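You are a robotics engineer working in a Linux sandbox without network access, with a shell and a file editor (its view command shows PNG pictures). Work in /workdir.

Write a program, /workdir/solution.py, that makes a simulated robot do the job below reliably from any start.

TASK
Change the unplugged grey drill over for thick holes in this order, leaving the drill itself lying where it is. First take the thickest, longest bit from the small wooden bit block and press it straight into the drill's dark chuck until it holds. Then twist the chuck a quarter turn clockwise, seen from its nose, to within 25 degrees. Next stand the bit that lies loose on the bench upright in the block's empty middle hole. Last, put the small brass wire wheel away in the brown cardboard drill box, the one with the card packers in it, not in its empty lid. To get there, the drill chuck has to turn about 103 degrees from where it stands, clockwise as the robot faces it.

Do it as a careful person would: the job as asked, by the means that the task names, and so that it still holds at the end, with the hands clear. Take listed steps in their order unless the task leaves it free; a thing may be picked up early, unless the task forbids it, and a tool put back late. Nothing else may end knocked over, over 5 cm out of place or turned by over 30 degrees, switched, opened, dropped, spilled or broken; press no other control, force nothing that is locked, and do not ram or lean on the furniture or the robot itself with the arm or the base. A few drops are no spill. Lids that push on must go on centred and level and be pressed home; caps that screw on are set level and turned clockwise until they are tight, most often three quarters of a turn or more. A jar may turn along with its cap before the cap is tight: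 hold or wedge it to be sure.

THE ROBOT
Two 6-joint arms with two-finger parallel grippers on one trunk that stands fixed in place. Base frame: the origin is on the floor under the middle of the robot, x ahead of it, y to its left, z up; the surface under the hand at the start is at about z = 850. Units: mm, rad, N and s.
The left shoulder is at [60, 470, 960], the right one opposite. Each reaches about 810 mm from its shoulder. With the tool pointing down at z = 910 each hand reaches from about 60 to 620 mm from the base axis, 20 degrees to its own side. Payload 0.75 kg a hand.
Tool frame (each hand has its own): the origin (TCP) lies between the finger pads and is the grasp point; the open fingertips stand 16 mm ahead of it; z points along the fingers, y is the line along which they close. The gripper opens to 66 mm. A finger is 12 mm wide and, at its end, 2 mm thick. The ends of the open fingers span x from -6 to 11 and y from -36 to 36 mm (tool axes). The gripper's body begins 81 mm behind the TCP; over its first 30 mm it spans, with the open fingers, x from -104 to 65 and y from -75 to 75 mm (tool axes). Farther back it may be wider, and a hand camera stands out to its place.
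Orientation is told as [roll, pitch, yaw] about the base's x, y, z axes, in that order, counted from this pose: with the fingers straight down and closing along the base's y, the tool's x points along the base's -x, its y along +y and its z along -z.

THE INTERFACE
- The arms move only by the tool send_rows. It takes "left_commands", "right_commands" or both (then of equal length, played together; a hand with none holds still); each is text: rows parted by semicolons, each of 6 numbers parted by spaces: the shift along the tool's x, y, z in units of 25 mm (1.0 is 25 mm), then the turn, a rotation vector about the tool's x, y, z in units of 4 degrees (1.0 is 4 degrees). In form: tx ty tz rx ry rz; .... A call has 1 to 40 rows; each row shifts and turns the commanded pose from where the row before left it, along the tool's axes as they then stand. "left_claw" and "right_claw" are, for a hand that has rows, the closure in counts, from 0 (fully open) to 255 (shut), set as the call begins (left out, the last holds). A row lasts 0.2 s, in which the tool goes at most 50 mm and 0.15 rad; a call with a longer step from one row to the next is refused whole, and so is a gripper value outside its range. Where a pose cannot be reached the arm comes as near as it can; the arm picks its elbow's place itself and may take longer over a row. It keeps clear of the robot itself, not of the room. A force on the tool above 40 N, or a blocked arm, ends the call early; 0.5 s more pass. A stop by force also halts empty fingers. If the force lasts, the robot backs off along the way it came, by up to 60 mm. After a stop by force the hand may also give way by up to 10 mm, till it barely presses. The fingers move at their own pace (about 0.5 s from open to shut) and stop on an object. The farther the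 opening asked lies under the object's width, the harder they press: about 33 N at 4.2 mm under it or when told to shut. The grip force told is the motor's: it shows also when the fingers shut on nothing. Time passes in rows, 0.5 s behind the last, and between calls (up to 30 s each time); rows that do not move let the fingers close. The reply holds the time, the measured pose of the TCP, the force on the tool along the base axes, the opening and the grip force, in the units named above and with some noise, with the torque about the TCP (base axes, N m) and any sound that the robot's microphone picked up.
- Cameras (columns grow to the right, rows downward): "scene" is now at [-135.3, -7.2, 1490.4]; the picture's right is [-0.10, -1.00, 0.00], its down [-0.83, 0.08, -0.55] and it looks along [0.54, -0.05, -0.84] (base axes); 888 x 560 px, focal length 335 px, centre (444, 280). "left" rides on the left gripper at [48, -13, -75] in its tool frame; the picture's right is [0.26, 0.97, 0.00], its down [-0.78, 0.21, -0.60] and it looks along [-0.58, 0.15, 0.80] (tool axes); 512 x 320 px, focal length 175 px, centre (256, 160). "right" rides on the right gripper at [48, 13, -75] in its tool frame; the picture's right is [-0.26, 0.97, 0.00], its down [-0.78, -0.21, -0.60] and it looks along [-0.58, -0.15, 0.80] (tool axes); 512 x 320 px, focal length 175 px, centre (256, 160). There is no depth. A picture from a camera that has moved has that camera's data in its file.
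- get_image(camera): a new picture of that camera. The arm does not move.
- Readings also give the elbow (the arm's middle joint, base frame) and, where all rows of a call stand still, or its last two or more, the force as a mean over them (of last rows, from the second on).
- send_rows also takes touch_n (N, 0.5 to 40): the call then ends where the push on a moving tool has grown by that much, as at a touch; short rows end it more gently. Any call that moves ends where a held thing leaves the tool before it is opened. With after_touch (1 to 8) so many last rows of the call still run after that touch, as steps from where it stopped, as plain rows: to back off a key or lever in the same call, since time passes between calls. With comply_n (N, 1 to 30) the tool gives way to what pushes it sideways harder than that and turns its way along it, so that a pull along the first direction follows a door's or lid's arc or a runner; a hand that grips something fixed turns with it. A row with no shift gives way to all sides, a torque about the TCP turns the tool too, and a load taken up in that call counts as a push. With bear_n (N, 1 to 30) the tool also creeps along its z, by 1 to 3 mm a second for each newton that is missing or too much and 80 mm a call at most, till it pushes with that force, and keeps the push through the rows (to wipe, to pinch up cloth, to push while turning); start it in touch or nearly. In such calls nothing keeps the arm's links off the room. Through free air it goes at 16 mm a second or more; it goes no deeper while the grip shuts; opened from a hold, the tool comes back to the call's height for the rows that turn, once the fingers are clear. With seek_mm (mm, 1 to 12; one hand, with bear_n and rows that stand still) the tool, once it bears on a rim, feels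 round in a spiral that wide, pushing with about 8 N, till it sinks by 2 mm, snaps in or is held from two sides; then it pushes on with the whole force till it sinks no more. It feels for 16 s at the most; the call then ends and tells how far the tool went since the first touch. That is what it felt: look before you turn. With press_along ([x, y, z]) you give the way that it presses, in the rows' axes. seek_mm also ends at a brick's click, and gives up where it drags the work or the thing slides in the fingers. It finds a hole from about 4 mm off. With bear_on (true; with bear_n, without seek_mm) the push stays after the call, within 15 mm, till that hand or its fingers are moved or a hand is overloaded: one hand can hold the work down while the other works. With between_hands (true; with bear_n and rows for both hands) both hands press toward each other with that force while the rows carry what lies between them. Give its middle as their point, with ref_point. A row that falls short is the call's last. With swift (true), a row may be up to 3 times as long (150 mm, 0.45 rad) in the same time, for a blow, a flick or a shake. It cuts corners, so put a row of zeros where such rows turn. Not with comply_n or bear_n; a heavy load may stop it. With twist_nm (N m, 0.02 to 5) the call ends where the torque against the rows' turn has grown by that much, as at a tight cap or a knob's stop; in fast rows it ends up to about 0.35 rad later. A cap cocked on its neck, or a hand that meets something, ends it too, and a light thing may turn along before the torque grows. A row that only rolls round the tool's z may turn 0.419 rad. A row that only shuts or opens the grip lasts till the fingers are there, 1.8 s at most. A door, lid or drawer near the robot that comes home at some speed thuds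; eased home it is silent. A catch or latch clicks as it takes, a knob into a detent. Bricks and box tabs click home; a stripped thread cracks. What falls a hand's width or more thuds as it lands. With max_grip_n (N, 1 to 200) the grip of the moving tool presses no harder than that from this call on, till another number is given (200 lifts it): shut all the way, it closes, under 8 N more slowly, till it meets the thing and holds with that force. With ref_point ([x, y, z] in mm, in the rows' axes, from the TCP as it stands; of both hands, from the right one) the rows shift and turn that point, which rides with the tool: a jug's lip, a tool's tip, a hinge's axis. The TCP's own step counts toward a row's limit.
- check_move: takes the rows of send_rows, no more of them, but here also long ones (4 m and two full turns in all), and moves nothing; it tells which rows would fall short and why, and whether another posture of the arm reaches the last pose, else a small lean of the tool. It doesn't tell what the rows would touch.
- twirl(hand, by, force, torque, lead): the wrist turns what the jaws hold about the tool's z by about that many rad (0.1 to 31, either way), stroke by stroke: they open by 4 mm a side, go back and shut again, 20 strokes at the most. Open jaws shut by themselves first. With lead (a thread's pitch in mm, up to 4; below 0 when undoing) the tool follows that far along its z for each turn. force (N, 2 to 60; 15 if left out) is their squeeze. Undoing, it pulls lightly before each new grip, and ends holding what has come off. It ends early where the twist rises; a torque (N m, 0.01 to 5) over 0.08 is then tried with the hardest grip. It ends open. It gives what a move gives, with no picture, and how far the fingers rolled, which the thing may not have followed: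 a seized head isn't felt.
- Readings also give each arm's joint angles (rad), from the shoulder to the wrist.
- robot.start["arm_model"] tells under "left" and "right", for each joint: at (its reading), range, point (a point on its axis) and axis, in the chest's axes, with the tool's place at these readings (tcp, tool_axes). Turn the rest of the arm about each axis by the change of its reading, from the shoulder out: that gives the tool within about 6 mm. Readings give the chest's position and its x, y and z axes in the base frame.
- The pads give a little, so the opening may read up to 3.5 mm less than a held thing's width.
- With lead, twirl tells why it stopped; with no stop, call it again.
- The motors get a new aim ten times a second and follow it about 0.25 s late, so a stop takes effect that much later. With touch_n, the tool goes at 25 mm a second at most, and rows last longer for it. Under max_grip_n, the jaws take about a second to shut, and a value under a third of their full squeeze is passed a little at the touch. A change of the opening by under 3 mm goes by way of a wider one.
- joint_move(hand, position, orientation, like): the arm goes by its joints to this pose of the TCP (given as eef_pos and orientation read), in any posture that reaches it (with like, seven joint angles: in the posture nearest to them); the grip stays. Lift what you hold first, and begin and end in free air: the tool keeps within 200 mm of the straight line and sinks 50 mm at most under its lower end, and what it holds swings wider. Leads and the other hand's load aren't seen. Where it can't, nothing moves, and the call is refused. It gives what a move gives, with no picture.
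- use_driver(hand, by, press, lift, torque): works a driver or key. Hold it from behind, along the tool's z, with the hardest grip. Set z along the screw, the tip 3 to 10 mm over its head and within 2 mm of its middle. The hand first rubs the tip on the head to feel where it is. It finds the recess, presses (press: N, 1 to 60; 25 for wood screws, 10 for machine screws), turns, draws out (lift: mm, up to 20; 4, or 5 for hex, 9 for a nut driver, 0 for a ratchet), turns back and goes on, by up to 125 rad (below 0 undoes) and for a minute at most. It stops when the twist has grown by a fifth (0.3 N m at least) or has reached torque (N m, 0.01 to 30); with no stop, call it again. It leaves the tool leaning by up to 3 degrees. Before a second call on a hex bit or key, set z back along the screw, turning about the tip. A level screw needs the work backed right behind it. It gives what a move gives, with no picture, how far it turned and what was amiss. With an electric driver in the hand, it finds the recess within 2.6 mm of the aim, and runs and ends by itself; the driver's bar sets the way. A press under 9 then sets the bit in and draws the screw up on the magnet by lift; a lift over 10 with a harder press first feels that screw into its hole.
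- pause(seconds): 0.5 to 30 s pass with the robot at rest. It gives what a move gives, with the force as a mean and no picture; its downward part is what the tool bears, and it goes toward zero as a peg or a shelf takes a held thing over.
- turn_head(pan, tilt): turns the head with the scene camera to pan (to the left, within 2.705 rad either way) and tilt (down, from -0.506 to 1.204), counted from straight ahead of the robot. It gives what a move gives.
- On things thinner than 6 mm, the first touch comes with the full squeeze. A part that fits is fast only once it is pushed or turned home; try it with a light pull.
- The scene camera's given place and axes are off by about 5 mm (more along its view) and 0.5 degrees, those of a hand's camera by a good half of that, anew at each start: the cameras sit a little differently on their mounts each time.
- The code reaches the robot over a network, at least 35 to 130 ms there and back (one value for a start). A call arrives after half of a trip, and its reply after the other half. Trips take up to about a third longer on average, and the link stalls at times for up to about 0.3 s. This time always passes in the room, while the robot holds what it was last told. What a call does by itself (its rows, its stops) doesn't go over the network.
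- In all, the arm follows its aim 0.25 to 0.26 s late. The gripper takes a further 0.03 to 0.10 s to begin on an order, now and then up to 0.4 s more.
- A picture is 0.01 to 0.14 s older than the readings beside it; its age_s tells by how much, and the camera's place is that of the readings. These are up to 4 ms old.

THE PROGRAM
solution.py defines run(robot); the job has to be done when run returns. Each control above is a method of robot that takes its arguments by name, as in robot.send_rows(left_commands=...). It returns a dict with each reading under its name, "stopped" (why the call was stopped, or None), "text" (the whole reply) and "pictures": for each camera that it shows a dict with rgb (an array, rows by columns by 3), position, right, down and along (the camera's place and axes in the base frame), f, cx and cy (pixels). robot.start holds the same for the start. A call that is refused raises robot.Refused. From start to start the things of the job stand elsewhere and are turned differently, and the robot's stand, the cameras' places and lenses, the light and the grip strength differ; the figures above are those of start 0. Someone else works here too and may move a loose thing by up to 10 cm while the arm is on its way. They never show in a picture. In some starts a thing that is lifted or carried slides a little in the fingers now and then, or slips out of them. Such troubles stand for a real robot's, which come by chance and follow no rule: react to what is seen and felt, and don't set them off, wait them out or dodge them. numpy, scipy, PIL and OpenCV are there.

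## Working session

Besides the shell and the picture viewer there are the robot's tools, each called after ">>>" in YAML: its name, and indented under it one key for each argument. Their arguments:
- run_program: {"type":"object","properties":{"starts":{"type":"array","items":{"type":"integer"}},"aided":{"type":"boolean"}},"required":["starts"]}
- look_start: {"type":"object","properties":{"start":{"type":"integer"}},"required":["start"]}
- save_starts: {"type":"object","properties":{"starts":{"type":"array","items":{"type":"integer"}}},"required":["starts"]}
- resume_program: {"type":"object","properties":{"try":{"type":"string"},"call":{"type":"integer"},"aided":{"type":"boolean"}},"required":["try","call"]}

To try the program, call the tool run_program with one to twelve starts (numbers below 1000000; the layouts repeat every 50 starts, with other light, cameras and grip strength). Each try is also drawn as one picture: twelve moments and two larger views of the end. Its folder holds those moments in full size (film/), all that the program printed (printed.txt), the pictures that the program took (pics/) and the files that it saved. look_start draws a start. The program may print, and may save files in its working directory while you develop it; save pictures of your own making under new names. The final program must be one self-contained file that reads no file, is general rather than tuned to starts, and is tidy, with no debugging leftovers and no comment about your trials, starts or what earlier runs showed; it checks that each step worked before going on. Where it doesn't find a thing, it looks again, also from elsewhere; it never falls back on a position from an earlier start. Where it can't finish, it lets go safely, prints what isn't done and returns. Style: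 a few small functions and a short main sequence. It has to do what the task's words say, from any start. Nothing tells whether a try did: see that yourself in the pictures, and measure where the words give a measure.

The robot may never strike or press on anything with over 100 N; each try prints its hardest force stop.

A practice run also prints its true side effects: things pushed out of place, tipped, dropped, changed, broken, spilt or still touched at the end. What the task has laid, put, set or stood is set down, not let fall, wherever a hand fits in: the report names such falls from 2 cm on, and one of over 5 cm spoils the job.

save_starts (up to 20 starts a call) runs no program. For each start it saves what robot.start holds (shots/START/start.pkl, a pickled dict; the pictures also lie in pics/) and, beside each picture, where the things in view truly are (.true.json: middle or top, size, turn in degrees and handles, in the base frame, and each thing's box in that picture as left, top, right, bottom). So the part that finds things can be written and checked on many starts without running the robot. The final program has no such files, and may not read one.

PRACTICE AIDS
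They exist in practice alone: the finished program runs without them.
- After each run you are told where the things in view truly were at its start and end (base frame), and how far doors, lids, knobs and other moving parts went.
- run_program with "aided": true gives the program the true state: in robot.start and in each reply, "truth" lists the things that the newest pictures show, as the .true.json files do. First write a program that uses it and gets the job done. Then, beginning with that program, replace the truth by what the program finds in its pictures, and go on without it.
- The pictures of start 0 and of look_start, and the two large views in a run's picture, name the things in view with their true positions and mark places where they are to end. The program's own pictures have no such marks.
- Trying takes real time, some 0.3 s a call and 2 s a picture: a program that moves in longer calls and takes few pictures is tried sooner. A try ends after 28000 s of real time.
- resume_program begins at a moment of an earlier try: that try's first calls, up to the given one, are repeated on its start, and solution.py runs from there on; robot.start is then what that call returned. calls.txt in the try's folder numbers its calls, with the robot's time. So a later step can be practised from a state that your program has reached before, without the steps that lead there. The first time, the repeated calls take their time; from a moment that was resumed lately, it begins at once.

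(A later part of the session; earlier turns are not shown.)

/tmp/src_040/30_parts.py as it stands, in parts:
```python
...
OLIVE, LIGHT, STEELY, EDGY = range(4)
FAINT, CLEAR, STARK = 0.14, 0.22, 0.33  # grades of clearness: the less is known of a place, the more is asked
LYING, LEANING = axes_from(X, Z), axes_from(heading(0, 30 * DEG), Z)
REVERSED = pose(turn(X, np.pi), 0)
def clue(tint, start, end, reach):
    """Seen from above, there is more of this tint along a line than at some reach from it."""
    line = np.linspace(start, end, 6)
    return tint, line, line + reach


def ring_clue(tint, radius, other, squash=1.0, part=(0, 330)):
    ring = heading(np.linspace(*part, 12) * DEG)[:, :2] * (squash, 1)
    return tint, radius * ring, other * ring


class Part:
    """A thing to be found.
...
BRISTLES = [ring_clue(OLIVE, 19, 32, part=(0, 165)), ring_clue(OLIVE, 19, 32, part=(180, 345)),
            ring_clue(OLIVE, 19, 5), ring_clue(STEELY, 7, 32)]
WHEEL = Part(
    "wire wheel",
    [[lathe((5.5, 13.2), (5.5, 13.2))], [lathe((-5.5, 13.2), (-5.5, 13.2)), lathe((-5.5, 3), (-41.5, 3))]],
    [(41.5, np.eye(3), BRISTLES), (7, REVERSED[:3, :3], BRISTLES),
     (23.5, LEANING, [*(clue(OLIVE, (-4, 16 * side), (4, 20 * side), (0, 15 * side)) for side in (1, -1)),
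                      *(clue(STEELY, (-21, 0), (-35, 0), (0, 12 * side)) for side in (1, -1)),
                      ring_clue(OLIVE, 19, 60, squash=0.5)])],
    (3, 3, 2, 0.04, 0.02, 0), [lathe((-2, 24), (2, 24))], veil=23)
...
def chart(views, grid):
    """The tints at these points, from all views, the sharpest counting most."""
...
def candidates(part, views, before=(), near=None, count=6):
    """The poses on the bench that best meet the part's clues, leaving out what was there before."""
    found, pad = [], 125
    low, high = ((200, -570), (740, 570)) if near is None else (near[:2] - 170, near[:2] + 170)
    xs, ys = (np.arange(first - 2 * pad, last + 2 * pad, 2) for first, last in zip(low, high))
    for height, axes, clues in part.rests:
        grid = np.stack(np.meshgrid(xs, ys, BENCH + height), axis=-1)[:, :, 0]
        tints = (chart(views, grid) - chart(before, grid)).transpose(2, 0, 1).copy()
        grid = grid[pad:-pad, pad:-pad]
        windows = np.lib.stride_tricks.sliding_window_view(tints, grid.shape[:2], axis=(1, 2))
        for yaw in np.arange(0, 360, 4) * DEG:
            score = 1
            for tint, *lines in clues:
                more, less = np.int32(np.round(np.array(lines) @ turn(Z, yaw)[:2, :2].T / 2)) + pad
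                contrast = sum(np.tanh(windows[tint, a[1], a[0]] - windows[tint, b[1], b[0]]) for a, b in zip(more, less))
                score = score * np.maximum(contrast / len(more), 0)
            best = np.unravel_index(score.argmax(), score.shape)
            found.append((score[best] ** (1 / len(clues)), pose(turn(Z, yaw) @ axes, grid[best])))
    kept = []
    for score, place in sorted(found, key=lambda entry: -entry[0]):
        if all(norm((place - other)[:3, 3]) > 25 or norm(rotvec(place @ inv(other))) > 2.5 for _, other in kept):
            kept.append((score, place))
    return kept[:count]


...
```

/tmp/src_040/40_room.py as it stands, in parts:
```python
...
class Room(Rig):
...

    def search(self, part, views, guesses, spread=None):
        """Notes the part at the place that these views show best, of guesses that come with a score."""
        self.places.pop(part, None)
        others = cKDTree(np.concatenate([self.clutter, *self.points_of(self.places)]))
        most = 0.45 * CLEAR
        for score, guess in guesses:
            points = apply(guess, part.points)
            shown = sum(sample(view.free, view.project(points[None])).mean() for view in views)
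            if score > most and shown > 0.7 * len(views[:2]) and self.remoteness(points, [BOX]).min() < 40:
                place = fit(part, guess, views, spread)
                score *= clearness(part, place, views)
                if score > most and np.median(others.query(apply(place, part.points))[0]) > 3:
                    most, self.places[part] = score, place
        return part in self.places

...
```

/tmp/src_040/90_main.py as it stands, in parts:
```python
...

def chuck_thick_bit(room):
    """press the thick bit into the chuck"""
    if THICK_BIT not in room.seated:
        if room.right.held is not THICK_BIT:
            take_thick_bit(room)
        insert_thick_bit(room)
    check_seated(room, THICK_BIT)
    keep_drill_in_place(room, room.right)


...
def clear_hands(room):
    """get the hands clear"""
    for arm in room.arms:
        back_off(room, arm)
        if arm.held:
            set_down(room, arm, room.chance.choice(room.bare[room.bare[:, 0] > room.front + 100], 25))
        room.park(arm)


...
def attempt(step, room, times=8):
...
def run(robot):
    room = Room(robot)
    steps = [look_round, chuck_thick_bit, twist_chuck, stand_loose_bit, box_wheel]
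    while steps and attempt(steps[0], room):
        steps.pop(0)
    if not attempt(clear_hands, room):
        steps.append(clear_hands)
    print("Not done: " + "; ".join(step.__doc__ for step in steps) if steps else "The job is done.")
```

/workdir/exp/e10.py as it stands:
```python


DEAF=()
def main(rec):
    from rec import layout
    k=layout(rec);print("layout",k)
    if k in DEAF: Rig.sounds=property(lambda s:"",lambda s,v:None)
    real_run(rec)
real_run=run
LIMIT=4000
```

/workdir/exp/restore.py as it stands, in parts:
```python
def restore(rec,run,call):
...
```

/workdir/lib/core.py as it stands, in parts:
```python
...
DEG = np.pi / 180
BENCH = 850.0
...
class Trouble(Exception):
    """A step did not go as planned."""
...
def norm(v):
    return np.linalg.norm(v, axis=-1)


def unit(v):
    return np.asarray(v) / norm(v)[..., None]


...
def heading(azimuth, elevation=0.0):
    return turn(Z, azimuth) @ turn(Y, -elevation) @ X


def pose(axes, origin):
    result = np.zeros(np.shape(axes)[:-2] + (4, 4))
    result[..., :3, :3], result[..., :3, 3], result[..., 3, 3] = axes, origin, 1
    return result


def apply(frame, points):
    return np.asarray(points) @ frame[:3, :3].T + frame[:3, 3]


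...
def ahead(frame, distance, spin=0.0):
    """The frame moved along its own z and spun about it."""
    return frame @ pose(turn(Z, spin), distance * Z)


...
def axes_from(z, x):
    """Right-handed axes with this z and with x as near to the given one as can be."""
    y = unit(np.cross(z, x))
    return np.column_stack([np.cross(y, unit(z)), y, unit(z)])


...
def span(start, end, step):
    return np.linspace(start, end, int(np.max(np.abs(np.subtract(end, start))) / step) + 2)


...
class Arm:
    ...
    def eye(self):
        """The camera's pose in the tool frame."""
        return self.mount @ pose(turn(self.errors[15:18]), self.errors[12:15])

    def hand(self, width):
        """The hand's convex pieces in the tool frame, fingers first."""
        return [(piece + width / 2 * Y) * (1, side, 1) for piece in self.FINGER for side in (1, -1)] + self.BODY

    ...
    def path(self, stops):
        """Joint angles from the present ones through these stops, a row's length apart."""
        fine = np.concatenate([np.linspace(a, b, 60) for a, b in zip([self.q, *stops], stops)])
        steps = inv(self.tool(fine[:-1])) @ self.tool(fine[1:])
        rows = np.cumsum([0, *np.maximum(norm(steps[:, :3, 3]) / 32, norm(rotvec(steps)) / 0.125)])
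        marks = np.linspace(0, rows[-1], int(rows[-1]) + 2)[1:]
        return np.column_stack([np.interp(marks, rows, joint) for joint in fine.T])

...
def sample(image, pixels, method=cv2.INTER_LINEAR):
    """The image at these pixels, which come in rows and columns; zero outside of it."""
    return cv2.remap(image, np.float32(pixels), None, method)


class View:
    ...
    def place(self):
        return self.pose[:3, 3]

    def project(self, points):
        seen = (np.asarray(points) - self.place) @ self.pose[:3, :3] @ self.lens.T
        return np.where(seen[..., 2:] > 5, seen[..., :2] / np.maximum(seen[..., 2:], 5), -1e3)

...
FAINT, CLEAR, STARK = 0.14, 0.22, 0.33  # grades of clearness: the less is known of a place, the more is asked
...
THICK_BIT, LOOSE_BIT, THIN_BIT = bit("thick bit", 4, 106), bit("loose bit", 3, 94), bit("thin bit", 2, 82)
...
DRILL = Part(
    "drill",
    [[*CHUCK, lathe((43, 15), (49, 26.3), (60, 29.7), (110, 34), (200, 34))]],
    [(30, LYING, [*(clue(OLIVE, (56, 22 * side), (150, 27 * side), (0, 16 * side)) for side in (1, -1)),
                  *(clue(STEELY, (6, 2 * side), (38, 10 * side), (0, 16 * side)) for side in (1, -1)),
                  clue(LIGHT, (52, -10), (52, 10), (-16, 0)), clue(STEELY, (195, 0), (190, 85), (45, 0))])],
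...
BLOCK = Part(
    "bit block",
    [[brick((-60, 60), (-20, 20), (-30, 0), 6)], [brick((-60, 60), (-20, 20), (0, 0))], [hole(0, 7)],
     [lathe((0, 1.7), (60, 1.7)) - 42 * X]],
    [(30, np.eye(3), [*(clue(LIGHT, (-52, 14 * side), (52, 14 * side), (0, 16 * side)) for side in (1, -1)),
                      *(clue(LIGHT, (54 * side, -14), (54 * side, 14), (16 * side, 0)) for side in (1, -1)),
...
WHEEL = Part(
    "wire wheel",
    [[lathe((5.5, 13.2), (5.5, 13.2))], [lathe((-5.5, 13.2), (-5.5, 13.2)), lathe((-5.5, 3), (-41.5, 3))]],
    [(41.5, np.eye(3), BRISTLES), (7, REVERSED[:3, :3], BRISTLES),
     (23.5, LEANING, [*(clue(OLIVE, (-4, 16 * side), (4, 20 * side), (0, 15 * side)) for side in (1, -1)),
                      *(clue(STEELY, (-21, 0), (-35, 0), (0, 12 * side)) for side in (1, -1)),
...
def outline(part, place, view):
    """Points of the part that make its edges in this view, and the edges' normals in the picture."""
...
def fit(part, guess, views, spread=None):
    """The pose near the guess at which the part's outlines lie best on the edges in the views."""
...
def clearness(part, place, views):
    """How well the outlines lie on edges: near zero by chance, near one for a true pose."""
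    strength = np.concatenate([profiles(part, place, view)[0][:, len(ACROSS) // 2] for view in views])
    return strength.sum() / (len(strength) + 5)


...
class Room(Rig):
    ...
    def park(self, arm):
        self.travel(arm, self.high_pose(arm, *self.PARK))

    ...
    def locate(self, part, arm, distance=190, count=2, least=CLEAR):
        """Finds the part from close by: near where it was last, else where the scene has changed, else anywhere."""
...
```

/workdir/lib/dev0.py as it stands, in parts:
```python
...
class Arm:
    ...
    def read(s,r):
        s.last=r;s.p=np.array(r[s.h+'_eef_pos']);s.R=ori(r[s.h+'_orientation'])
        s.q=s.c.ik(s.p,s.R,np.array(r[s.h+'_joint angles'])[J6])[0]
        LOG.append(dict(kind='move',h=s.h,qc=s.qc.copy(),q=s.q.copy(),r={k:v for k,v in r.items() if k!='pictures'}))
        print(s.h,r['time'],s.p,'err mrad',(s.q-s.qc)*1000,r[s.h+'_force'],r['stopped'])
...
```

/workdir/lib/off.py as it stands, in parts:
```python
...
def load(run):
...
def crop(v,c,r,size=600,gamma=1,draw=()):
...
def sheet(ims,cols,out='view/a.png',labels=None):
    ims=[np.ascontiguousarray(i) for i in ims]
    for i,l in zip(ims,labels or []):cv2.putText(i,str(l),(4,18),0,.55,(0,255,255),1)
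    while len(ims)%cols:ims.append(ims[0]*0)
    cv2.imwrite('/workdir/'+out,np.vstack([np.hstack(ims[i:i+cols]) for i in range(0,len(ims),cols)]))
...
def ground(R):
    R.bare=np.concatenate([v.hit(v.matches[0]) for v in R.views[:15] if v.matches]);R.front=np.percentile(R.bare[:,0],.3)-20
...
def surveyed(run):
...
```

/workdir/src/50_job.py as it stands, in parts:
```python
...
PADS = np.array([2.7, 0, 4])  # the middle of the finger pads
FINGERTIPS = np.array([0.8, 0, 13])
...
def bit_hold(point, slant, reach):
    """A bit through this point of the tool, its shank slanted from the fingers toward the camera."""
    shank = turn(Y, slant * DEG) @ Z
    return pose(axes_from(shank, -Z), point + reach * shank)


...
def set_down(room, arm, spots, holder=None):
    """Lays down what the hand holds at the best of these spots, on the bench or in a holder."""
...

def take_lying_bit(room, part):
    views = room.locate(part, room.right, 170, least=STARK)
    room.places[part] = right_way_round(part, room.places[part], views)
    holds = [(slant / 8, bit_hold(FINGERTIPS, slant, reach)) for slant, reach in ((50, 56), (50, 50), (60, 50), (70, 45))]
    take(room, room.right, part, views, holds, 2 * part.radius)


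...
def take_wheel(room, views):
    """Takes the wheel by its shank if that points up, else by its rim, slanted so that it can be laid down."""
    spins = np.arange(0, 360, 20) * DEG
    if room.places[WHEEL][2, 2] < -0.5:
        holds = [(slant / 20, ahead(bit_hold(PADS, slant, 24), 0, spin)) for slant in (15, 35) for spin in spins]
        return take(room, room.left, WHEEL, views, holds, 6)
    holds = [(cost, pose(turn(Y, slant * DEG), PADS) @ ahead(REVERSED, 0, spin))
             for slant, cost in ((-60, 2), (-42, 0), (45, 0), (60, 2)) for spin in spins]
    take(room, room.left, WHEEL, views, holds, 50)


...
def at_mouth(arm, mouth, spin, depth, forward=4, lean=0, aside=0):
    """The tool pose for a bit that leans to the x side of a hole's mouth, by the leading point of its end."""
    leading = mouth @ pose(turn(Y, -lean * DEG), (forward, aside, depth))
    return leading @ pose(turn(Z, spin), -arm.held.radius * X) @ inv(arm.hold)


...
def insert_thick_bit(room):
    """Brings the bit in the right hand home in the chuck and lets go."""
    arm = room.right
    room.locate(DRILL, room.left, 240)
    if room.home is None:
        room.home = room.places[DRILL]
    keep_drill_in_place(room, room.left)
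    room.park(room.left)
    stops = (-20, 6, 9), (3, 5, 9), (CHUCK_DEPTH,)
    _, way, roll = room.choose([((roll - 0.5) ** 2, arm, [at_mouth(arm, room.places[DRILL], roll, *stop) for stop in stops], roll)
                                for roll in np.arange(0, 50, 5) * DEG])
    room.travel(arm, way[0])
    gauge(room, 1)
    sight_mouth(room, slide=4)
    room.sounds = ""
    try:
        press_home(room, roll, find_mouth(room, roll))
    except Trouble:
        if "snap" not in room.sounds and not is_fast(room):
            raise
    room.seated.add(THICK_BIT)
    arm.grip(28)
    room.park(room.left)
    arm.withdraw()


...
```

```bash
cd /workdir && cat > /tmp/holds.py <<'EOF'
import sys,glob,os,pickle;sys.path.insert(0,'/workdir/lib')
from off import *
for d in sorted(glob.glob('/workdir/runs/0*')):
    run=os.path.basename(d)
    if run<sys.argv[1] or run[:3] in('030','033','034','035','036','037','039','040') or not os.path.exists(d+'/log.pkl'):continue
    D=pickle.load(open(d+'/log.pkl','rb'));F=[f for f in D['extra']['fits'] if f['by']=='gauge' and f['part']=='loose bit'][1::2]
    out=[]
    for f in F:
        h=f['result'];a=h[:3,2];p=h[:3,3]
        c=np.array([-2.5,0,15.5]);c2=np.array([8,0,15.5]);n=np.array([-a[2],0,a[0]])
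        w=[r['right_width'] for _,_,r in D['log'][f['call']-3:f['call']]][-1]
        out.append('sl %.0f z0 %.1f m %.1f %.1f w %.1f'%(np.degrees(np.arctan2(a[0],a[2])),(p-a*(p[0]-.8)/a[0])[2],(c-p)@n,(c2-p)@n,w))
    print(run,' | '.join(out),[ (i,r['stopped'][:60]) for i,(_,_,r) in enumerate(D['log']) if r.get('stopped')])
EOF
timeout 500 python3 /tmp/holds.py 025
```

```text
025_start15  []
025_start22  []
025_start24  []
025_start28  []
025_start32  []
025_start38  []
026_start15  []
026_start26  []
026_start28  []
026_start38  []
026_start40  []Traceback (most recent call last):
  File "/tmp/holds.py", line 11, in <module>
    w=[r['right_width'] for _,_,r in D['log'][f['call']-3:f['call']]][-1]
       ~^^^^^^^^^^^^^^^
KeyError: 'right_width'
```

```bash
cd /workdir && sed -i "s/f\['call'\]\]\]\[-1\]/f['call']] if 'right_width' in r][-1]/" /tmp/holds.py && timeout 500 python3 /tmp/holds.py 020 2>&1 | grep -v '  \[\]$'
```

```text
020_start0 sl 71 z0 15.7 m 0.9 -2.5 w 4.6 | sl 74 z0 15.3 m 1.1 -1.8 w 4.6 []
020_start2 sl 69 z0 9.3 m 6.9 3.2 w 5.2 []
021_start16 sl 50 z0 15.3 m 2.3 -4.5 w 5.0 [(213, 'stopped in row 10 (right hand): the held thing left the tool'), (328, 'stopped in row 29 (right hand): the force on the tool passed'), (336, 'stopped in row 7 (right hand): the force on the tool passed '), (337, 'stopped in row 3 (right hand): the force on the tool passed '), (345, 'stopped in row 6 (right hand): the force on the tool passed ')]
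021_start4 sl 51 z0 14.8 m 2.6 -4.0 w 4.9 []
022_start0 sl 49 z0 12.9 m 4.1 -2.7 w 4.6 []
022_start10  [(330, 'stopped in row 3 (left hand): the force on the tool passed i')]
022_start7 sl 48 z0 11.9 m 4.9 -2.1 w 4.5 []
023_start18  [(250, 'stopped in row 7 (right hand): the held thing left the tool;')]
023_start19 sl 70 z0 13.3 m 3.2 -0.4 w 4.8 []
023_start2 sl 50 z0 13.1 m 4.0 -2.9 w 5.0 []
023_start5 sl 70 z0 15.3 m 1.3 -2.3 w 5.1 []
023_start6 sl 49 z0 12.9 m 4.1 -2.7 w 4.8 []
027_start52 sl 49 z0 14.4 m 3.0 -3.9 w 4.5 []
027_start58 sl 49 z0 13.0 m 4.1 -2.8 w 4.9 | sl 47 z0 15.1 m 2.5 -4.7 w 4.8 []
027_start65 sl 49 z0 12.4 m 4.5 -2.4 w 4.8 []
027_start68 sl 49 z0 10.8 m 5.7 -1.1 w 5.1 []
027_start91 sl 50 z0 13.3 m 3.8 -3.0 w 4.7 []
027_start94 sl 48 z0 13.2 m 3.9 -3.0 w 4.7 []
032_start104 sl 50 z0 12.2 m 4.6 -2.1 w 4.8 | sl 51 z0 13.1 m 4.0 -2.6 w 4.9 [(301, 'stopped in row 3 (right hand): the force on the tool passed ')]
032_start107 sl 50 z0 14.6 m 2.8 -4.0 w 4.9 []
032_start116 sl 47 z0 14.1 m 3.2 -3.9 w 4.7 []
032_start122 sl 50 z0 13.3 m 3.8 -2.9 w 4.6 [(381, 'stopped in row 10 (left hand): the held thing left the tool;')]
032_start135 sl 44 z0 14.2 m 3.3 -4.3 w 4.7 []
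032_start148 sl 50 z0 13.2 m 3.9 -2.9 w 5.2 | sl 55 z0 13.0 m 4.0 -2.1 w 4.9 | sl 62 z0 13.9 m 3.0 -2.0 w 4.9 | sl 71 z0 14.4 m 2.1 -1.2 w 5.0 | sl 75 z0 14.5 m 1.8 -0.8 w 5.0 | sl 75 z0 14.3 m 2.0 -0.7 w 5.0 []
038_start54 sl 50 z0 14.2 m 3.1 -3.6 w 4.6 []
038_start57 sl 46 z0 13.4 m 3.8 -3.6 w 4.6 []
038_start66 sl 49 z0 12.7 m 4.3 -2.6 w 4.9 []
038_start81 sl 50 z0 13.5 m 3.7 -3.1 w 5.1 []
038_start98 sl 49 z0 13.1 m 4.0 -2.8 w 4.6 | sl 54 z0 12.4 m 4.5 -1.7 w 4.6 | sl 76 z0 15.0 m 1.3 -1.3 w 4.8 []
041_start156 sl 50 z0 14.9 m 2.6 -4.1 w 4.5 | sl 45 z0 15.6 m 2.3 -5.1 w 4.5 | sl 42 z0 18.1 m 0.7 -7.0 w 4.6 []
041_start160 sl 50 z0 14.6 m 2.8 -4.0 w 4.9 []
041_start161 sl 70 z0 12.0 m 4.4 0.8 w 4.9 | sl 74 z0 14.5 m 1.9 -1.0 w 4.8 | sl 74 z0 14.7 m 1.6 -1.3 w 4.7 | sl 75 z0 16.2 m 0.1 -2.5 w 4.6 | sl 75 z0 17.1 m -0.7 -3.4 w 4.7 | sl 47 z0 17.0 m 1.2 -6.0 w 4.8 [(498, 'stopped in row 10 (right hand): the held thing left the tool')]
041_start164 sl 49 z0 12.0 m 4.8 -2.1 w 4.8 []
041_start193 sl 49 z0 12.8 m 4.2 -2.7 w 4.9 []
041_start195 sl 50 z0 14.9 m 2.6 -4.2 w 4.9 []
```

```bash
cd /workdir && cat > /tmp/way.py <<'EOF'
import sys,glob,os,pickle;sys.path.insert(0,'/workdir/lib')
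from off import *
R,D=load('041_start164');arm=R.right
L=pickle.load(open('lib/layouts.pkl','rb'));arm.held=THICK_BIT;arm.hold=bit_hold(PADS,50,55)
out=[]
for k,T in enumerate(L):
    if 'wire wheel' not in T or 'drill chuck nose' not in T: print('miss',k);continue
    n,c=np.array(T['drill chuck nose']['centre']),np.array(T['drill chuck']['centre']);ax=unit(c-n)
    dr=pose(axes_from(ax,Z),n-7*ax);w=pose(np.eye(3),(*T['wire wheel']['centre'][:2],891.5));tree=cKDTree(apply(w,WHEEL.points))
    H=np.concatenate(arm.hand(8)+arm.load());H2=np.concatenate(arm.hand(28))
    tools=[at_mouth(arm,dr,.5,*s) for s in((-20,6,9),(3,5,9),(13,))]
    cl=min(*(tree.query(apply(t,H))[0].min() for t in tools),tree.query(apply(ahead(tools[-1],-50),H2))[0].min())
    out.append((cl,k,*apply(inv(dr),w[:3,3])[1:],norm(apply(inv(dr),w[:3,3])+80*Z)))
print(np.array(sorted(out))[:14].round())
for d in sorted(glob.glob('/workdir/runs/0*')):
    if os.path.basename(d)<'018' or not os.path.exists(d+'/log.pkl'):continue
    D=pickle.load(open(d+'/log.pkl','rb'));t=D['truth'].get('wire wheel')
    if t and t['centre'][2]<850:print(d,t)
EOF
timeout 500 python3 /tmp/way.py
```

```text
[[   1.   45.  -34.  -93.   49.]
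 [   9.    8.  -47.  -55.   54.]
 [  19.   23.  -57.  -72.   58.]
 [  26.   39.  -61.  -39.   74.]
 [  37.   11.  -72.  -35.   85.]
 [  37.   41.  -76.  -69.   77.]
 [  45.   30.  -76.  -18.   98.]
 [  57.   35.  -95.  -57.   98.]
 [  62.   20.  -98.  -41.  106.]
 [  73.   10. -114.  -71.  118.]
 [  78.   48. -116. -111.  120.]
 [  79.    4. -112.  -21.  127.]
 [  83.   47. -121.  -57.  126.]
 [  83.   21. -122.  -82.  122.]]
/workdir/runs/027_start68 {'name': 'wire wheel', 'centre': [207.0, 554.0, 838.0], 'size': [50.0, 50.0, 49.0], 'yaw': 166.0, 'tilt': 142, 'foot_top_z': [801.0, 876.0]}
/workdir/runs/029_start5 {'name': 'wire wheel', 'centre': [208.0, 216.0, 838.0], 'size': [50.0, 50.0, 49.0], 'yaw': -112.0, 'tilt': 144, 'foot_top_z': [799.0, 878.0]}
/workdir/runs/041_start195 {'name': 'wire wheel', 'centre': [208.0, 37.0, 838.0], 'size': [50.0, 50.0, 49.0], 'yaw': 85.0, 'tilt': 144, 'foot_top_z': [802.0, 875.0]}
```

```bash
cd /workdir && cat > /tmp/wedge.py <<'EOF'
import sys,glob,os,pickle;sys.path.insert(0,'/workdir/lib')
from off import *
ims=[];lab=[]
for run in '041_start195','027_start68','029_start5':
    R,D=load(run);ground(R);c=np.array(D['truth']['wire wheel']['centre']);print(run,R.front,len(R.views))
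    T={};iv=0;ok=[]
    for n,k,r in D['log']:
        for t in r.get('truth') or []:T[t['name']]=t
        if n=='get_image':
            if T['wire wheel']['centre'][2]<850:ok.append(iv)
            iv+=1
    V=[i for i in ok if sample(R.views[i].free,R.views[i].project(c[None,None]))[0,0]>.9]
    V.sort(key=lambda i:norm(R.views[i].place-c));keep=[]
    for i in V:
        if all(norm(R.views[i].place-R.views[j].place)>60 for j in keep):keep.append(i)
    keep=keep[:4];views=[R.views[i] for i in keep]
    best=None
    for s in 1,-1:
        g=ahead(pose(axes_from(np.array([s*.6,0,-.8]),X),c),17.3);p=fit(WHEEL,g,views,(3,3,3,.1,.1,0));cl=clearness(WHEEL,p,views);print(s,cl,p[:3,3],p[:3,2])
        if best is None or cl>best[0]:best=cl,p
    for i in keep:
        v=R.views[i];ims.append(crop(v,c,60,400,.6,[(apply(best[1],outline(WHEEL,best[1],v)[0])[::2],(0,255,0))]));lab.append('%d %s'%(i,v.place.astype(int)))
    while len(ims)%4:ims.append(ims[0]*0);lab.append('')
sheet(ims,4,labels=lab)
EOF
timeout 500 python3 /tmp/wedge.py
```

```text
041_start195 211.5704351672596 209
1 0.10098104 [210.27  40.79 829.57] [ 0.59  0.03 -0.81]
-1 0.4844584 [196.93  36.82 824.68] [-0.59  0.   -0.8 ]
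027_start68 206.82748756148067 64
1 0.066608146 [218.41 554.81 825.36] [ 0.6  -0.01 -0.8 ]
-1 0.46618524 [194.88 552.29 825.86] [-0.62  0.02 -0.79]
029_start5 212.3136969132174 107
1 0.068380706 [214.68 211.38 828.47] [ 0.64  0.02 -0.77]
-1 0.26540715 [197.28 212.9  822.45] [-0.62  0.05 -0.78]
```

View /workdir/view/a.png

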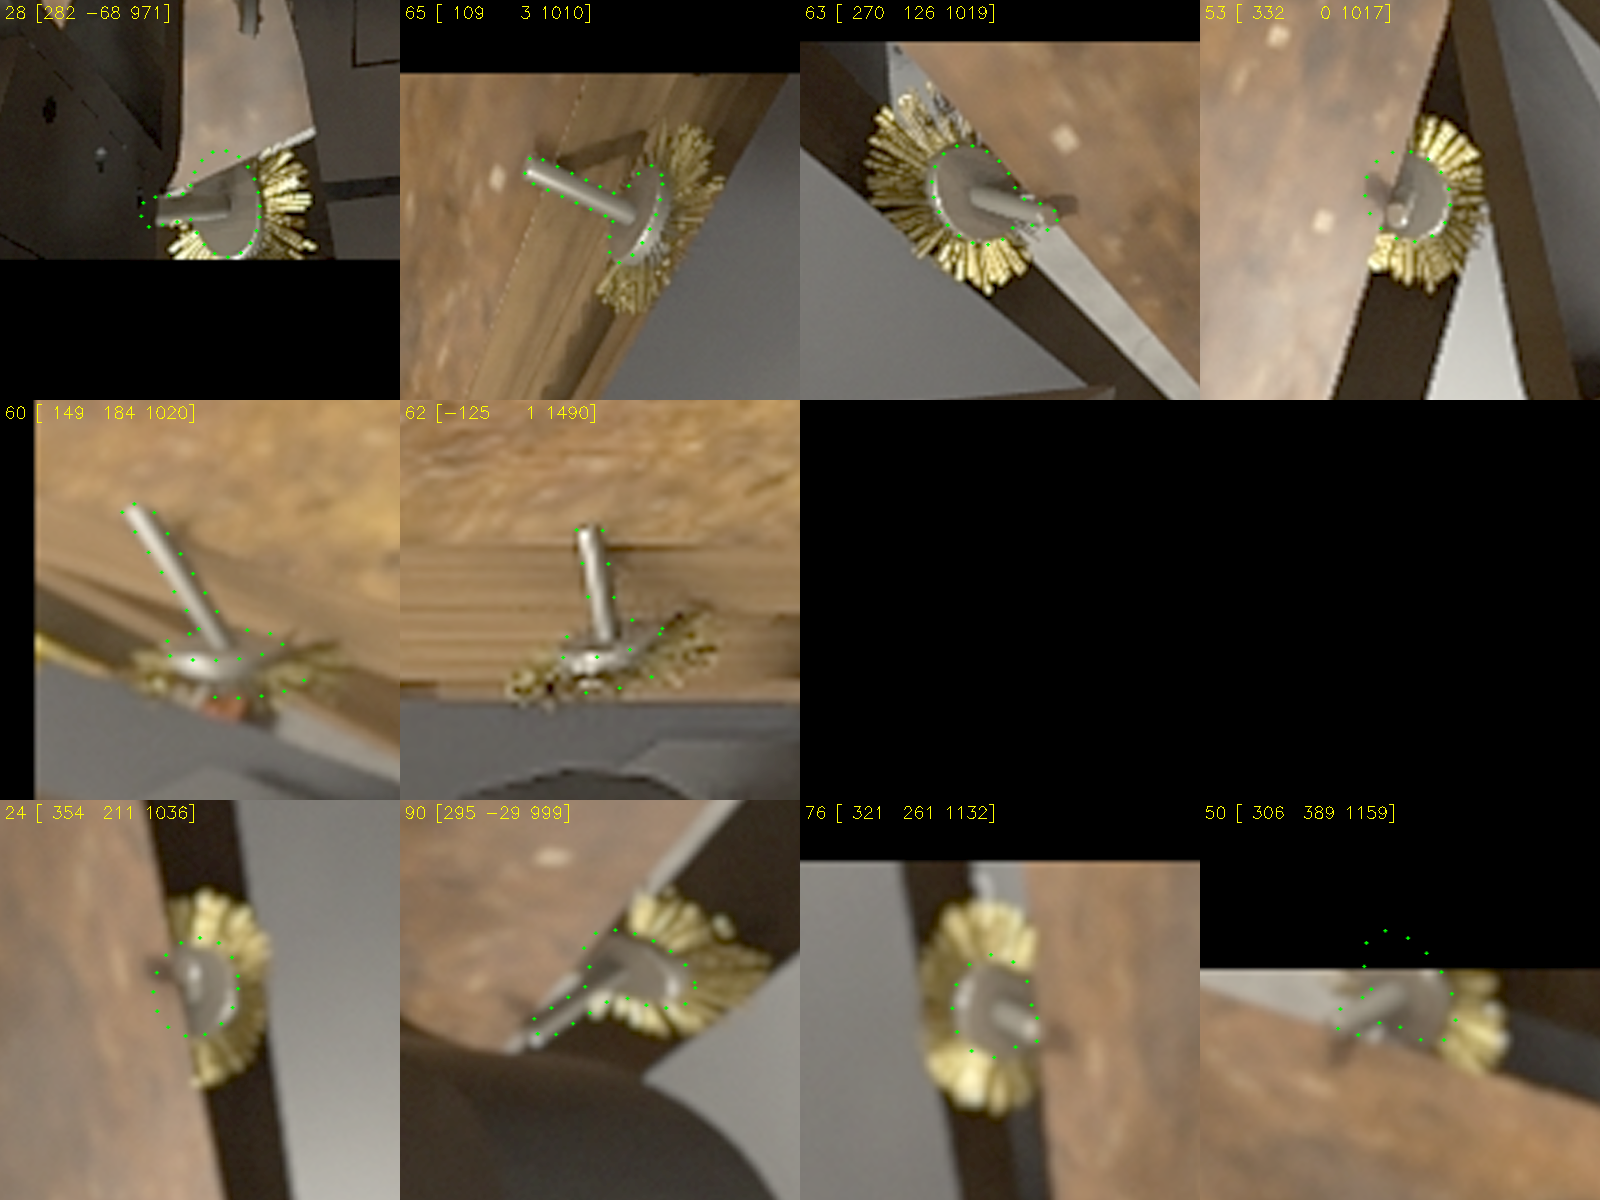

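```bash
cd /workdir && cat lib/ed.py exp/restore.py; python3 - <<'EOF'
import sys; sys.path.insert(0,'lib')
def sub(p,a,b):
    s=open(p).read(); assert s.count(a)==1,(p,a,s.count(a)); open(p,'w').write(s.replace(a,b))
sub('src/30_parts.py','LYING, LEANING = axes_from(X, Z), axes_from(heading(0, 30 * DEG), Z)',
 'LYING, LEANING, HANGING = (axes_from(heading(0, slope * DEG), Z) for slope in (0, 30, -53))')
sub('src/30_parts.py','''WHEEL = Part(''','''FLANKS = [clue(OLIVE, (-4, 16 * side), (4, 20 * side), (0, 15 * side)) for side in (1, -1)]
WHEEL = Part(''')
sub('src/30_parts.py','''    [(41.5, np.eye(3), BRISTLES), (7, REVERSED[:3, :3], BRISTLES),
     (23.5, LEANING, [*(clue(OLIVE, (-4, 16 * side), (4, 20 * side), (0, 15 * side)) for side in (1, -1)),
                      *(clue(STEELY, (-21, 0), (-35, 0), (0, 12 * side)) for side in (1, -1)),
''','''    [(-25, HANGING, [*FLANKS, ring_clue(STEELY, 5, 32)]),  # over the bench's front edge
     (41.5, np.eye(3), BRISTLES), (7, REVERSED[:3, :3], BRISTLES),
     (23.5, LEANING, [*FLANKS, *(clue(STEELY, (-21, 0), (-35, 0), (0, 12 * side)) for side in (1, -1)),
''')
sub('src/30_parts.py','((200, -570), (740, 570))','((180, -570), (740, 600))')
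EOF
tools/build.sh exp/e10.py; cat > /tmp/wedge2.py <<'EOF'
import sys,glob,os,pickle;sys.path.insert(0,'/workdir/lib')
from off import *
for run in '041_start195','027_start68','029_start5':
    R,D=load(run);ground(R);c=np.array(D['truth']['wire wheel']['centre']);print(run,c)
    S=[i for i,v in enumerate(R.views) if v.arm is None];print(S)
    sets={'scene':[R.views[S[-1]]],'diff':[R.views[S[-1]]]}
    for a,b in zip(S[1:],S[2:]):
        if b-a>=15 and all(v.arm is R.left for v in R.views[a+1:a+8]):sets['survey']=R.views[a:a+15]
    for n,V in sets.items():
        print(' ',n)
        for s,p in candidates(WHEEL,V,[R.views[0]] if n=='diff' else []):
            q=fit(WHEEL,p,V);print('    %.2f'%s,p[:3,3],p[:3,2],'%.2f'%clearness(WHEEL,q,V))
EOF
timeout 500 python3 /tmp/wedge2.py
```

```text
def sub(f,a,b):
    f='/workdir/'+f;s=open(f).read(); assert s.count(a)==1,(f,a,s.count(a)); open(f,'w').write(s.replace(a,b))
def between(f,a,z,b):
    f='/workdir/'+f;s=open(f).read(); assert s.count(a)==1,(f,a,s.count(a)); i=s.index(a); j=s.index(z,i+1) if z else len(s); open(f,'w').write(s[:i]+b+s[j:])


def restore(rec,run,call):
    import pickle
    D=pickle.load(open(f'/workdir/runs/{run}/log.pkl','rb'));rec.start=D['start'];room=Room(rec)
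    _,arms,nv,errors=[s for s in D['states'] if s[0]==call][0]
    for d in D['views'][:nv]:
        T=d['told'];v=View(dict(rgb=d['rgb'],f=d['f'],cx=d['lens'][0,2]+.5,cy=d['lens'][1,2]+.5,position=T[:3,3],right=T[:3,0],down=T[:3,1],along=T[:3,2]),getattr(room,d['arm']) if d['arm'] else None,room.arms)
        v.hands=dict(zip(room.arms,d['hands']));v.matches=d['matches'];room.views.append(v)
        if v.arm is None:room.before=v
    room.reference=room.views[0];room.reference_grain=room.reference.grain()
    room.errors=errors;room.assume(errors)
    room.bare=np.concatenate([v.hit(v.matches[0]) for v in room.views[:15] if v.matches]);room.front=np.percentile(room.bare[:,0],.3)-20
    P={p.name:p for p in(DRILL,BLOCK,THICK_BIT,LOOSE_BIT,WHEEL,BOX)};P['chuck']=DRILL;hold=None
    for f in D['extra']['fits']:
        if f['call']<=call and f['part'] in P:
            if f['result'][2,3]>500:room.places[P[f['part']]]=f['result']
            else:hold=P[f['part']],f['result']
    room.home=home=[f for f in D["extra"]["fits"] if f["part"]=="drill"][0]["result"]
    A=room.views;room.views=A[:20];now=room.places[DRILL];room.places[DRILL]=home;room.map_clutter();room.map_cord();room.views=A;room.places[DRILL]=now
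    before=[s for s in D['states'] if s[0]==call-1][-1][1]
    for a,(q,aim,w),old in zip(room.arms,arms,before):
        a.q,a.width=q,w
        a.aim=old[1] if D['log'][call-1][0]=='send_rows' else aim
        for n,k,r in D['log'][:call][::-1]:
            if n=='joint_move' and k['hand']==a.name:
                a.aim=a.read_joints(pose(Rotation.from_euler('xyz',k['orientation']).as_matrix()@a.FINGERS_DOWN,k['position']));break
            if n=='send_rows' and a.name+'_commands' in k:
                i=[x is r for _,_,x in D['log']].index(True);a.aim=[s for s in D['states'] if s[0]==i][-1][1][room.arms.index(a)][1];break
        a.command=a.read_chain(a.aim)[2]
    if hold and room.right.width<9:
        room.right.held,room.right.hold=hold;room.places.pop(hold[0],None)
    room.call('pause',seconds=.5)
    return room
def dr(rec):
    T=rec.truth;d=T['electric drill']
    return '%d,%d,%d y%d t%d|%d,%d c%d g%.0f'%(*d['centre'],d['yaw'],d['tilt'],*T['drill chuck nose']['centre'][:2],T['drill chuck']['now'],T['drill trigger']['now'])
041_start195 [208.  37. 838.]
[0, 15, 40, 47, 59, 66, 67, 84, 85, 102, 103, 120, 121, 138, 139, 156, 157, 174, 175, 192, 193, 208]
  scene
    0.88 [ 720. -556.  825.] [-0.02  0.6  -0.8 ] 0.10
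    0.87 [ 720. -554.  825.] [ 0.02 -0.6  -0.8 ] 0.16
    0.87 [ 558. -198.  825.] [ 0.53  0.28 -0.8 ] 0.16
    0.86 [ 708.  -148.   873.5] [ 0.79 -0.35  0.5 ] 0.13
    0.86 [644.  -80.  873.5] [-0.86 -0.12  0.5 ] 0.11
    0.84 [ 734. -146.  825.] [ 0.26  0.54 -0.8 ] 0.10
  diff
    0.88 [192.  38. 825.] [ 0.6   0.08 -0.8 ] 0.26
    0.87 [192.  38. 825.] [-0.6  -0.08 -0.8 ] 0.58
    0.86 [ 720. -142.  825.] [-0.26 -0.54 -0.8 ] 0.14
    0.86 [ 720. -142.  825.] [ 0.26  0.54 -0.8 ] 0.22
    0.79 [712. -78. 825.] [ 0.19  0.57 -0.8 ] 0.06
    0.79 [ 642. -164.  825.] [ 0.34 -0.5  -0.8 ] 0.11
  survey
    0.93 [ 674. -570.  825.] [ 0.19 -0.57 -0.8 ] 0.11
    0.93 [ 672. -570.  825.] [ 0.1   0.59 -0.8 ] 0.05
    0.71 [738.   56.  873.5] [0.32 0.8  0.5 ] 0.06
    0.69 [734.   48.  873.5] [-0.66 -0.56  0.5 ] 0.08
    0.67 [198.  36. 825.] [-0.6  0.  -0.8] 0.37
    0.67 [198.  36. 825.] [ 0.6  0.  -0.8] 0.12
027_start68 [207. 554. 838.]
[0, 15, 38, 44, 56, 62, 63]
  scene
    0.93 [ 406. -556.  825.] [-0.6  0.  -0.8] 0.23
    0.92 [ 406. -554.  825.] [ 0.6  0.  -0.8] 0.28
    0.92 [ 464. -310.  825.] [ 0.53  0.28 -0.8 ] 0.13
    0.92 [ 674. -478.  825.] [-0.02  0.6  -0.8 ] 0.15
    0.91 [ 674. -478.  825.] [ 0.1  -0.59 -0.8 ] 0.19
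    0.91 [ 726. -498.  825.] [-0.02 -0.6  -0.8 ] 0.30
  diff
    0.93 [196. 554. 825.] [-0.59 -0.13 -0.8 ] 0.37
    0.93 [194. 554. 825.] [ 0.59  0.13 -0.8 ] 0.23
    0.73 [484. -80. 825.] [-0.15  0.58 -0.8 ] 0.19
    0.73 [490. -80. 825.] [ 0.15 -0.58 -0.8 ] 0.10
    0.63 [180.  530.  873.5] [0.21 0.84 0.5 ] 0.18
    0.59 [398.  40. 825.] [ 0.02 -0.6  -0.8 ] 0.04
029_start5 [208. 216. 838.]
[0, 15, 19, 21, 26, 27, 44, 49, 66, 71, 88, 91, 106]
  scene
    0.93 [ 730. -504.  825.] [ 0.02 -0.6  -0.8 ] 0.19
    0.92 [ 734. -500.  825.] [-0.06  0.6  -0.8 ] 0.11
    0.91 [ 674. -488.  825.] [ 0.02  0.6  -0.8 ] 0.08
    0.91 [ 680. -480.  825.] [-0.15 -0.58 -0.8 ] 0.12
    0.91 [ 406. -558.  825.] [-0.6  0.  -0.8] 0.24
    0.91 [ 408. -558.  825.] [ 0.6  0.  -0.8] 0.40
  diff
    0.85 [200. 212. 825.] [ 0.6  0.  -0.8] 0.21
    0.84 [200. 212. 825.] [-0.6  0.  -0.8] 0.65
    0.84 [180.  198.  873.5] [-0.85 -0.18  0.5 ] 0.21
    0.55 [186. 200. 857.] [ 0. -0. -1.] 0.25
    0.47 [180.  192.  891.5] [0. 0. 1.] 0.28
    0.39 [228.  230.  873.5] [0.43 0.75 0.5 ] 0.00
  survey
    0.94 [ 672. -476.  825.] [-0.06  0.6  -0.8 ] 0.15
    0.94 [ 672. -476.  825.] [ 0.06 -0.6  -0.8 ] 0.13
    0.83 [ 424.  -294.   873.5] [-0.58  0.64  0.5 ] 0.21
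    0.81 [ 680.  -386.   873.5] [-0.38  0.78  0.5 ] 0.27
    0.80 [ 738.  -316.   873.5] [-0.83  0.24  0.5 ] 0.17
    0.74 [ 388.  -268.   873.5] [-0.66  0.56  0.5 ] 0.02
```

```bash
cd /workdir && cp /tmp/src_040/30_parts.py src/30_parts.py && python3 - <<'EOF'
import sys; sys.path.insert(0,'lib')
from ed import *
sub('src/30_parts.py','LYING, LEANING = axes_from(X, Z), axes_from(heading(0, 30 * DEG), Z)',
 'LYING, LEANING, HANGING = (axes_from(heading(0, slope * DEG), Z) for slope in (0, 30, -127))')
sub('src/40_room.py','''    def search(self, part, views, guesses, spread=None):''','''    def on_ledge(self, views):
        """Where the wheel seems to hang, should it have rolled over the bench's front edge."""
        spots = span(-650 * Y, 650 * Y, 2) + (self.front - 14, 0, BENCH - 25)
        olive = ndimage.uniform_filter1d(chart(views, spots[None])[0, :, OLIVE], 5)
        flanks = np.minimum(np.roll(olive, 9) - np.roll(olive, 17), np.roll(olive, -9) - np.roll(olive, -17))
        return np.tanh(flanks.max()), pose(HANGING, spots[flanks.argmax()])

    def search(self, part, views, guesses, spread=None):''')
sub('src/40_room.py','''        for score, guess in guesses:
            points''','''        for score, guess in guesses + ([self.on_ledge(views)] if part is WHEEL else []):
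            points''')
EOF
tools/build.sh exp/e10.py; cat > /tmp/wedge2.py <<'EOF'
import sys,glob,os,pickle;sys.path.insert(0,'/workdir/lib')
from off import *
for run in '041_start195','027_start68','029_start5','041_start164','041_start161','041_start160':
    R,D=surveyed(run);c=np.array(D['truth']['wire wheel']['centre']);print(run,c)
    S=[i for i,v in enumerate(R.views) if v.arm is None]
    sets={'scene':[R.views[S[-1]]],'first':R.views[:15]}
    for a,b in zip(S[1:],S[2:]):
        if b-a>=15 and all(v.arm is R.left for v in R.views[a+1:a+8]):sets['survey']=R.views[a:a+15]
    for j,f in enumerate([f for f in D['extra']['fits'] if f['part']=='wire wheel' and f['by']=='confirm'][:2]):sets['near%d'%j]=[R.views[i] for i in f['ids']]
    for n,V in sets.items():
        s,p=R.on_ledge(V);q=fit(WHEEL,p,V);print('  ',n,'  %.2f'%s,p[:3,3],q[:3,3],'%.2f'%clearness(WHEEL,q,V),R.search(WHEEL,V,[]))
EOF
timeout 560 python3 /tmp/wedge2.py
```

```text
041_start195 [208.  37. 838.]
   scene   0.96 [197.57  34.95 825.  ] [197.17  36.67 825.09] 0.58 True
   first   0.17 [197.57  30.95 825.  ] [189.12  31.77 830.41] 0.11 False
   survey   0.96 [197.57  34.95 825.  ] [195.58  37.06 824.03] 0.39 True
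   near0   0.97 [197.57  34.95 825.  ] [195.84  37.31 823.34] 0.33 True
   near1   0.86 [197.57  36.94 825.  ] [198.33  37.28 824.1 ] 0.45 True
027_start68 [207. 554. 838.]
   scene   0.93 [192.83 554.15 825.  ] [192.12 550.76 823.93] 0.58 True
   first   0.13 [192.83 112.83 825.  ] [194.23 111.86 821.93] 0.02 False
   near0   0.47 [192.83 558.14 825.  ] [196.52 558.08 823.78] 0.07 False
   near1   0.47 [192.83 558.14 825.  ] [196.52 558.08 823.78] 0.07 False
029_start5 [208. 216. 838.]
   scene   0.94 [198.31 212.67 825.  ] [196.63 210.43 824.73] 0.65 True
   first   0.17 [ 198.31 -202.69  825.  ] [ 195.86 -209.77  822.75] 0.01 False
   survey   0.95 [198.31 212.67 825.  ] [198.06 211.59 821.68] 0.33 True
   near0   0.15 [198.31 200.69 825.  ] [197.75 195.77 825.05] 0.02 False
   near1   0.13 [198.31  64.9  825.  ] [193.41  67.99 825.41] -0.04 False
041_start164 [605. 257. 867.]
   scene   0.26 [195.04 148.77 825.  ] [193.77 146.16 824.52] -0.05 False
   first   0.21 [ 195.04 -114.82  825.  ] [ 196.45 -116.62  823.58] 0.03 False
   near0   0.20 [ 195.04 -400.38  825.  ] [ 194.23 -399.99  825.04] 0.06 False
   near1   0.32 [195.04  66.9  825.  ] [191.92  67.25 828.29] 0.19 False
041_start161 [654. 286. 867.]
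   scene   0.21 [237.51 254.61 825.  ] [236.11 254.02 824.6 ] -0.03 False
   first   0.11 [ 237.51 -162.75  825.  ] [ 246.21 -164.5   821.35] -0.03 False
   near0   0.28 [237.51 112.83 825.  ] [231.54 113.9  829.56] 0.08 False
   near1   0.28 [237.51 112.83 825.  ] [231.54 113.9  829.56] 0.08 False
041_start160 [610. 245. 867.]
   scene   0.39 [193.62 348.46 825.  ] [194.29 344.6  825.  ] 0.06 False
   first   0.18 [193.62  68.89 825.  ] [189.17  67.94 828.42] 0.09 False
   near0   0.45 [193.62  72.89 825.  ] [199.16  72.02 822.35] 0.05 False
   near1   0.36 [193.62 326.5  825.  ] [188.08 325.24 826.57] 0.10 False
```

```bash
cd /workdir && python3 - <<'EOF'
import sys; sys.path.insert(0,'lib')
from ed import *
sub('src/50_job.py','''def take_lying_bit(room, part):''','''def lay_aside(room, arm):
    """Lays what the hand holds on a bare spot of the bench in front of its shoulder."""
    spots = room.bare[(room.bare[:, 0] > room.front + 110) & (np.abs(room.bare[:, 1] - 0.7 * arm.shoulder[1]) < 150)]
    set_down(room, arm, room.chance.permutation(spots)[:20])


def take_lying_bit(room, part):''')
sub('src/50_job.py','''ahead(bit_hold(PADS, slant, 24), 0, spin)) for slant in (15, 35) for''','''ahead(bit_hold(PADS, slant, 23), 0, spin)) for slant in (15, 35, 50) for''')
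sub('src/50_job.py','''    room.park(room.left)
    room.locate(BLOCK, arm, 230)
''','''    room.park(room.left)
    if apply(inv(arm.hold), FINGERTIPS)[0] > 2.5:
        lay_aside(room, arm)
        raise Trouble("the loose bit sat too near the ends of the fingers")
    room.locate(BLOCK, arm, 230)
''')
sub('src/90_main.py','''            set_down(room, arm, room.chance.choice(room.bare[room.bare[:, 0] > room.front + 100], 25))
''','''            lay_aside(room, arm)
''')
sub('src/90_main.py','''def chuck_thick_bit(room):''','''def make_room(room):
    """move the wire wheel away from the front of the chuck"""
    places = room.places
    if DRILL in places and WHEEL in places and norm(apply(places[DRILL], -80 * Z) - places[WHEEL][:3, 3]) < 70:
        take_wheel(room, room.locate(WHEEL, room.left, least=STARK))
    if room.left.held:
        lay_aside(room, room.left)
        room.park(room.left)


def chuck_thick_bit(room):''')
sub('src/90_main.py','steps = [look_round, chuck','steps = [look_round, make_room, chuck')
EOF
cat exp/restore.py > exp/e19.py; cat >> exp/e19.py <<'EOF'
def main(rec):
    room=restore(rec,'041_start195',236)
    attempt(box_wheel,room,3);attempt(clear_hands,room)
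LIMIT=900
EOF
sed -n 233,238p runs/041_start195/calls.txt; tools/build.sh exp/e19.py
```

```text
233 374.5 s pause
234 374.5 s get_image
235 382.2 s send_rows
236 382.2 s get_image
237 385.3 s send_rows
238 386.4 s pause
```

>>> resume_program:
  try: "041_start195"
  call: 236
  aided: true

```text
start 195: the program ran to its end; ended at 750 s after 205 calls; force stops 1, the hardest at 40 N; side effects: none; picture: runs/042_start195/film.png
truly, at the start (base frame, mm): drill chuck nose middle [355.0, -66.0, 874.0], turned 92.0 degrees; drill chuck middle [374.0, -73.0, 877.0], turned to 12.8 degrees (shut 0.0, open 360.0); medium drill bit middle [316.0, -280.0, 853.0], turned -90.0 degrees; bit block slot top [450.0, -285.0, 857.0], turned -1.0 degrees; wire wheel middle [270.0, 2.0, 874.0], turned -11.0 degrees; cardboard drill box top [619.0, 210.0, 853.0], turned -85.0 degrees; thin drill bit middle [408.0, -284.0, 899.0], turned -1.0 degrees; thick drill bit middle [492.0, -286.0, 911.0], turned -1.0 degrees; drill bit block middle [450.0, -285.0, 865.0], turned -1.0 degrees; cardboard box lid middle [598.0, 465.0, 926.0], turned -85.0 degrees; electric drill middle [485.0, -79.0, 892.0], turned -21.0 degrees; marked pine block middle [490.0, 700.0, 867.0], turned -86.0 degrees; drill plug middle [567.0, -214.0, 872.0], turned -102.0 degrees; drill trigger middle [518.0, -78.0, 896.0], slid to -0.0 (shut 0.0, open 7.0); timber batten middle [300.0, 720.0, 870.0], turned -88.0 degrees; grey drill cord middle [547.0, -80.0, 911.0]
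truly, at the end (base frame, mm): drill chuck nose middle [358.0, -62.0, 875.0], turned -111.0 degrees; drill chuck middle [377.0, -69.0, 877.0], turned to -78.0 degrees (shut 0.0, open 360.0); medium drill bit middle [445.0, -288.0, 905.0], turned -140.0 degrees; bit block slot top [445.0, -288.0, 857.0], turned -2.0 degrees; wire wheel middle [599.0, 142.0, 877.0], turned 82.0 degrees; cardboard drill box top [619.0, 210.0, 853.0], turned -85.0 degrees; thin drill bit middle [402.0, -287.0, 899.0], turned -2.0 degrees; cartridge fuse middle [384.0, -620.0, 857.0], turned -80.0 degrees; drill bit block middle [445.0, -288.0, 865.0], turned -2.0 degrees; timber batten middle [300.0, 720.0, 870.0], turned -88.0 degrees; cartridge fuse middle [384.0, -695.0, 857.0], turned -105.0 degrees; wood chip middle [543.0, -495.0, 852.0], turned -120.0 degrees; cardboard box lid middle [598.0, 465.0, 926.0], turned -85.0 degrees; marked pine block middle [490.0, 700.0, 867.0], turned -86.0 degrees; gate battery middle [495.0, -740.0, 897.0], turned -87.0 degrees; drill plug middle [566.0, -213.0, 872.0], turned -102.0 degrees
truly, parts that move: drill chuck turns from 0 (shut) to 360 (open) degrees: 12.8 at the start, -78 to 15.3 on the way, -78 at the end; drill trigger slides from 0 (shut) to 7 (open) mm: -0 at the start, -0 to -0 on the way, -0 at the end; blue charger black clamp lever turns from 0 (shut) to 28 (open) degrees: -0 at the start, -0 to -0 on the way, -0 at the end; charge rate knob turns from 0 (shut) to 120 (open) degrees: 60 at the start, 60 to 60 on the way, 60 at the end; multimeter dial turns from 0 (shut) to 180 (open) degrees: 0 at the start, 0 to 0 on the way, 0 at the end
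```

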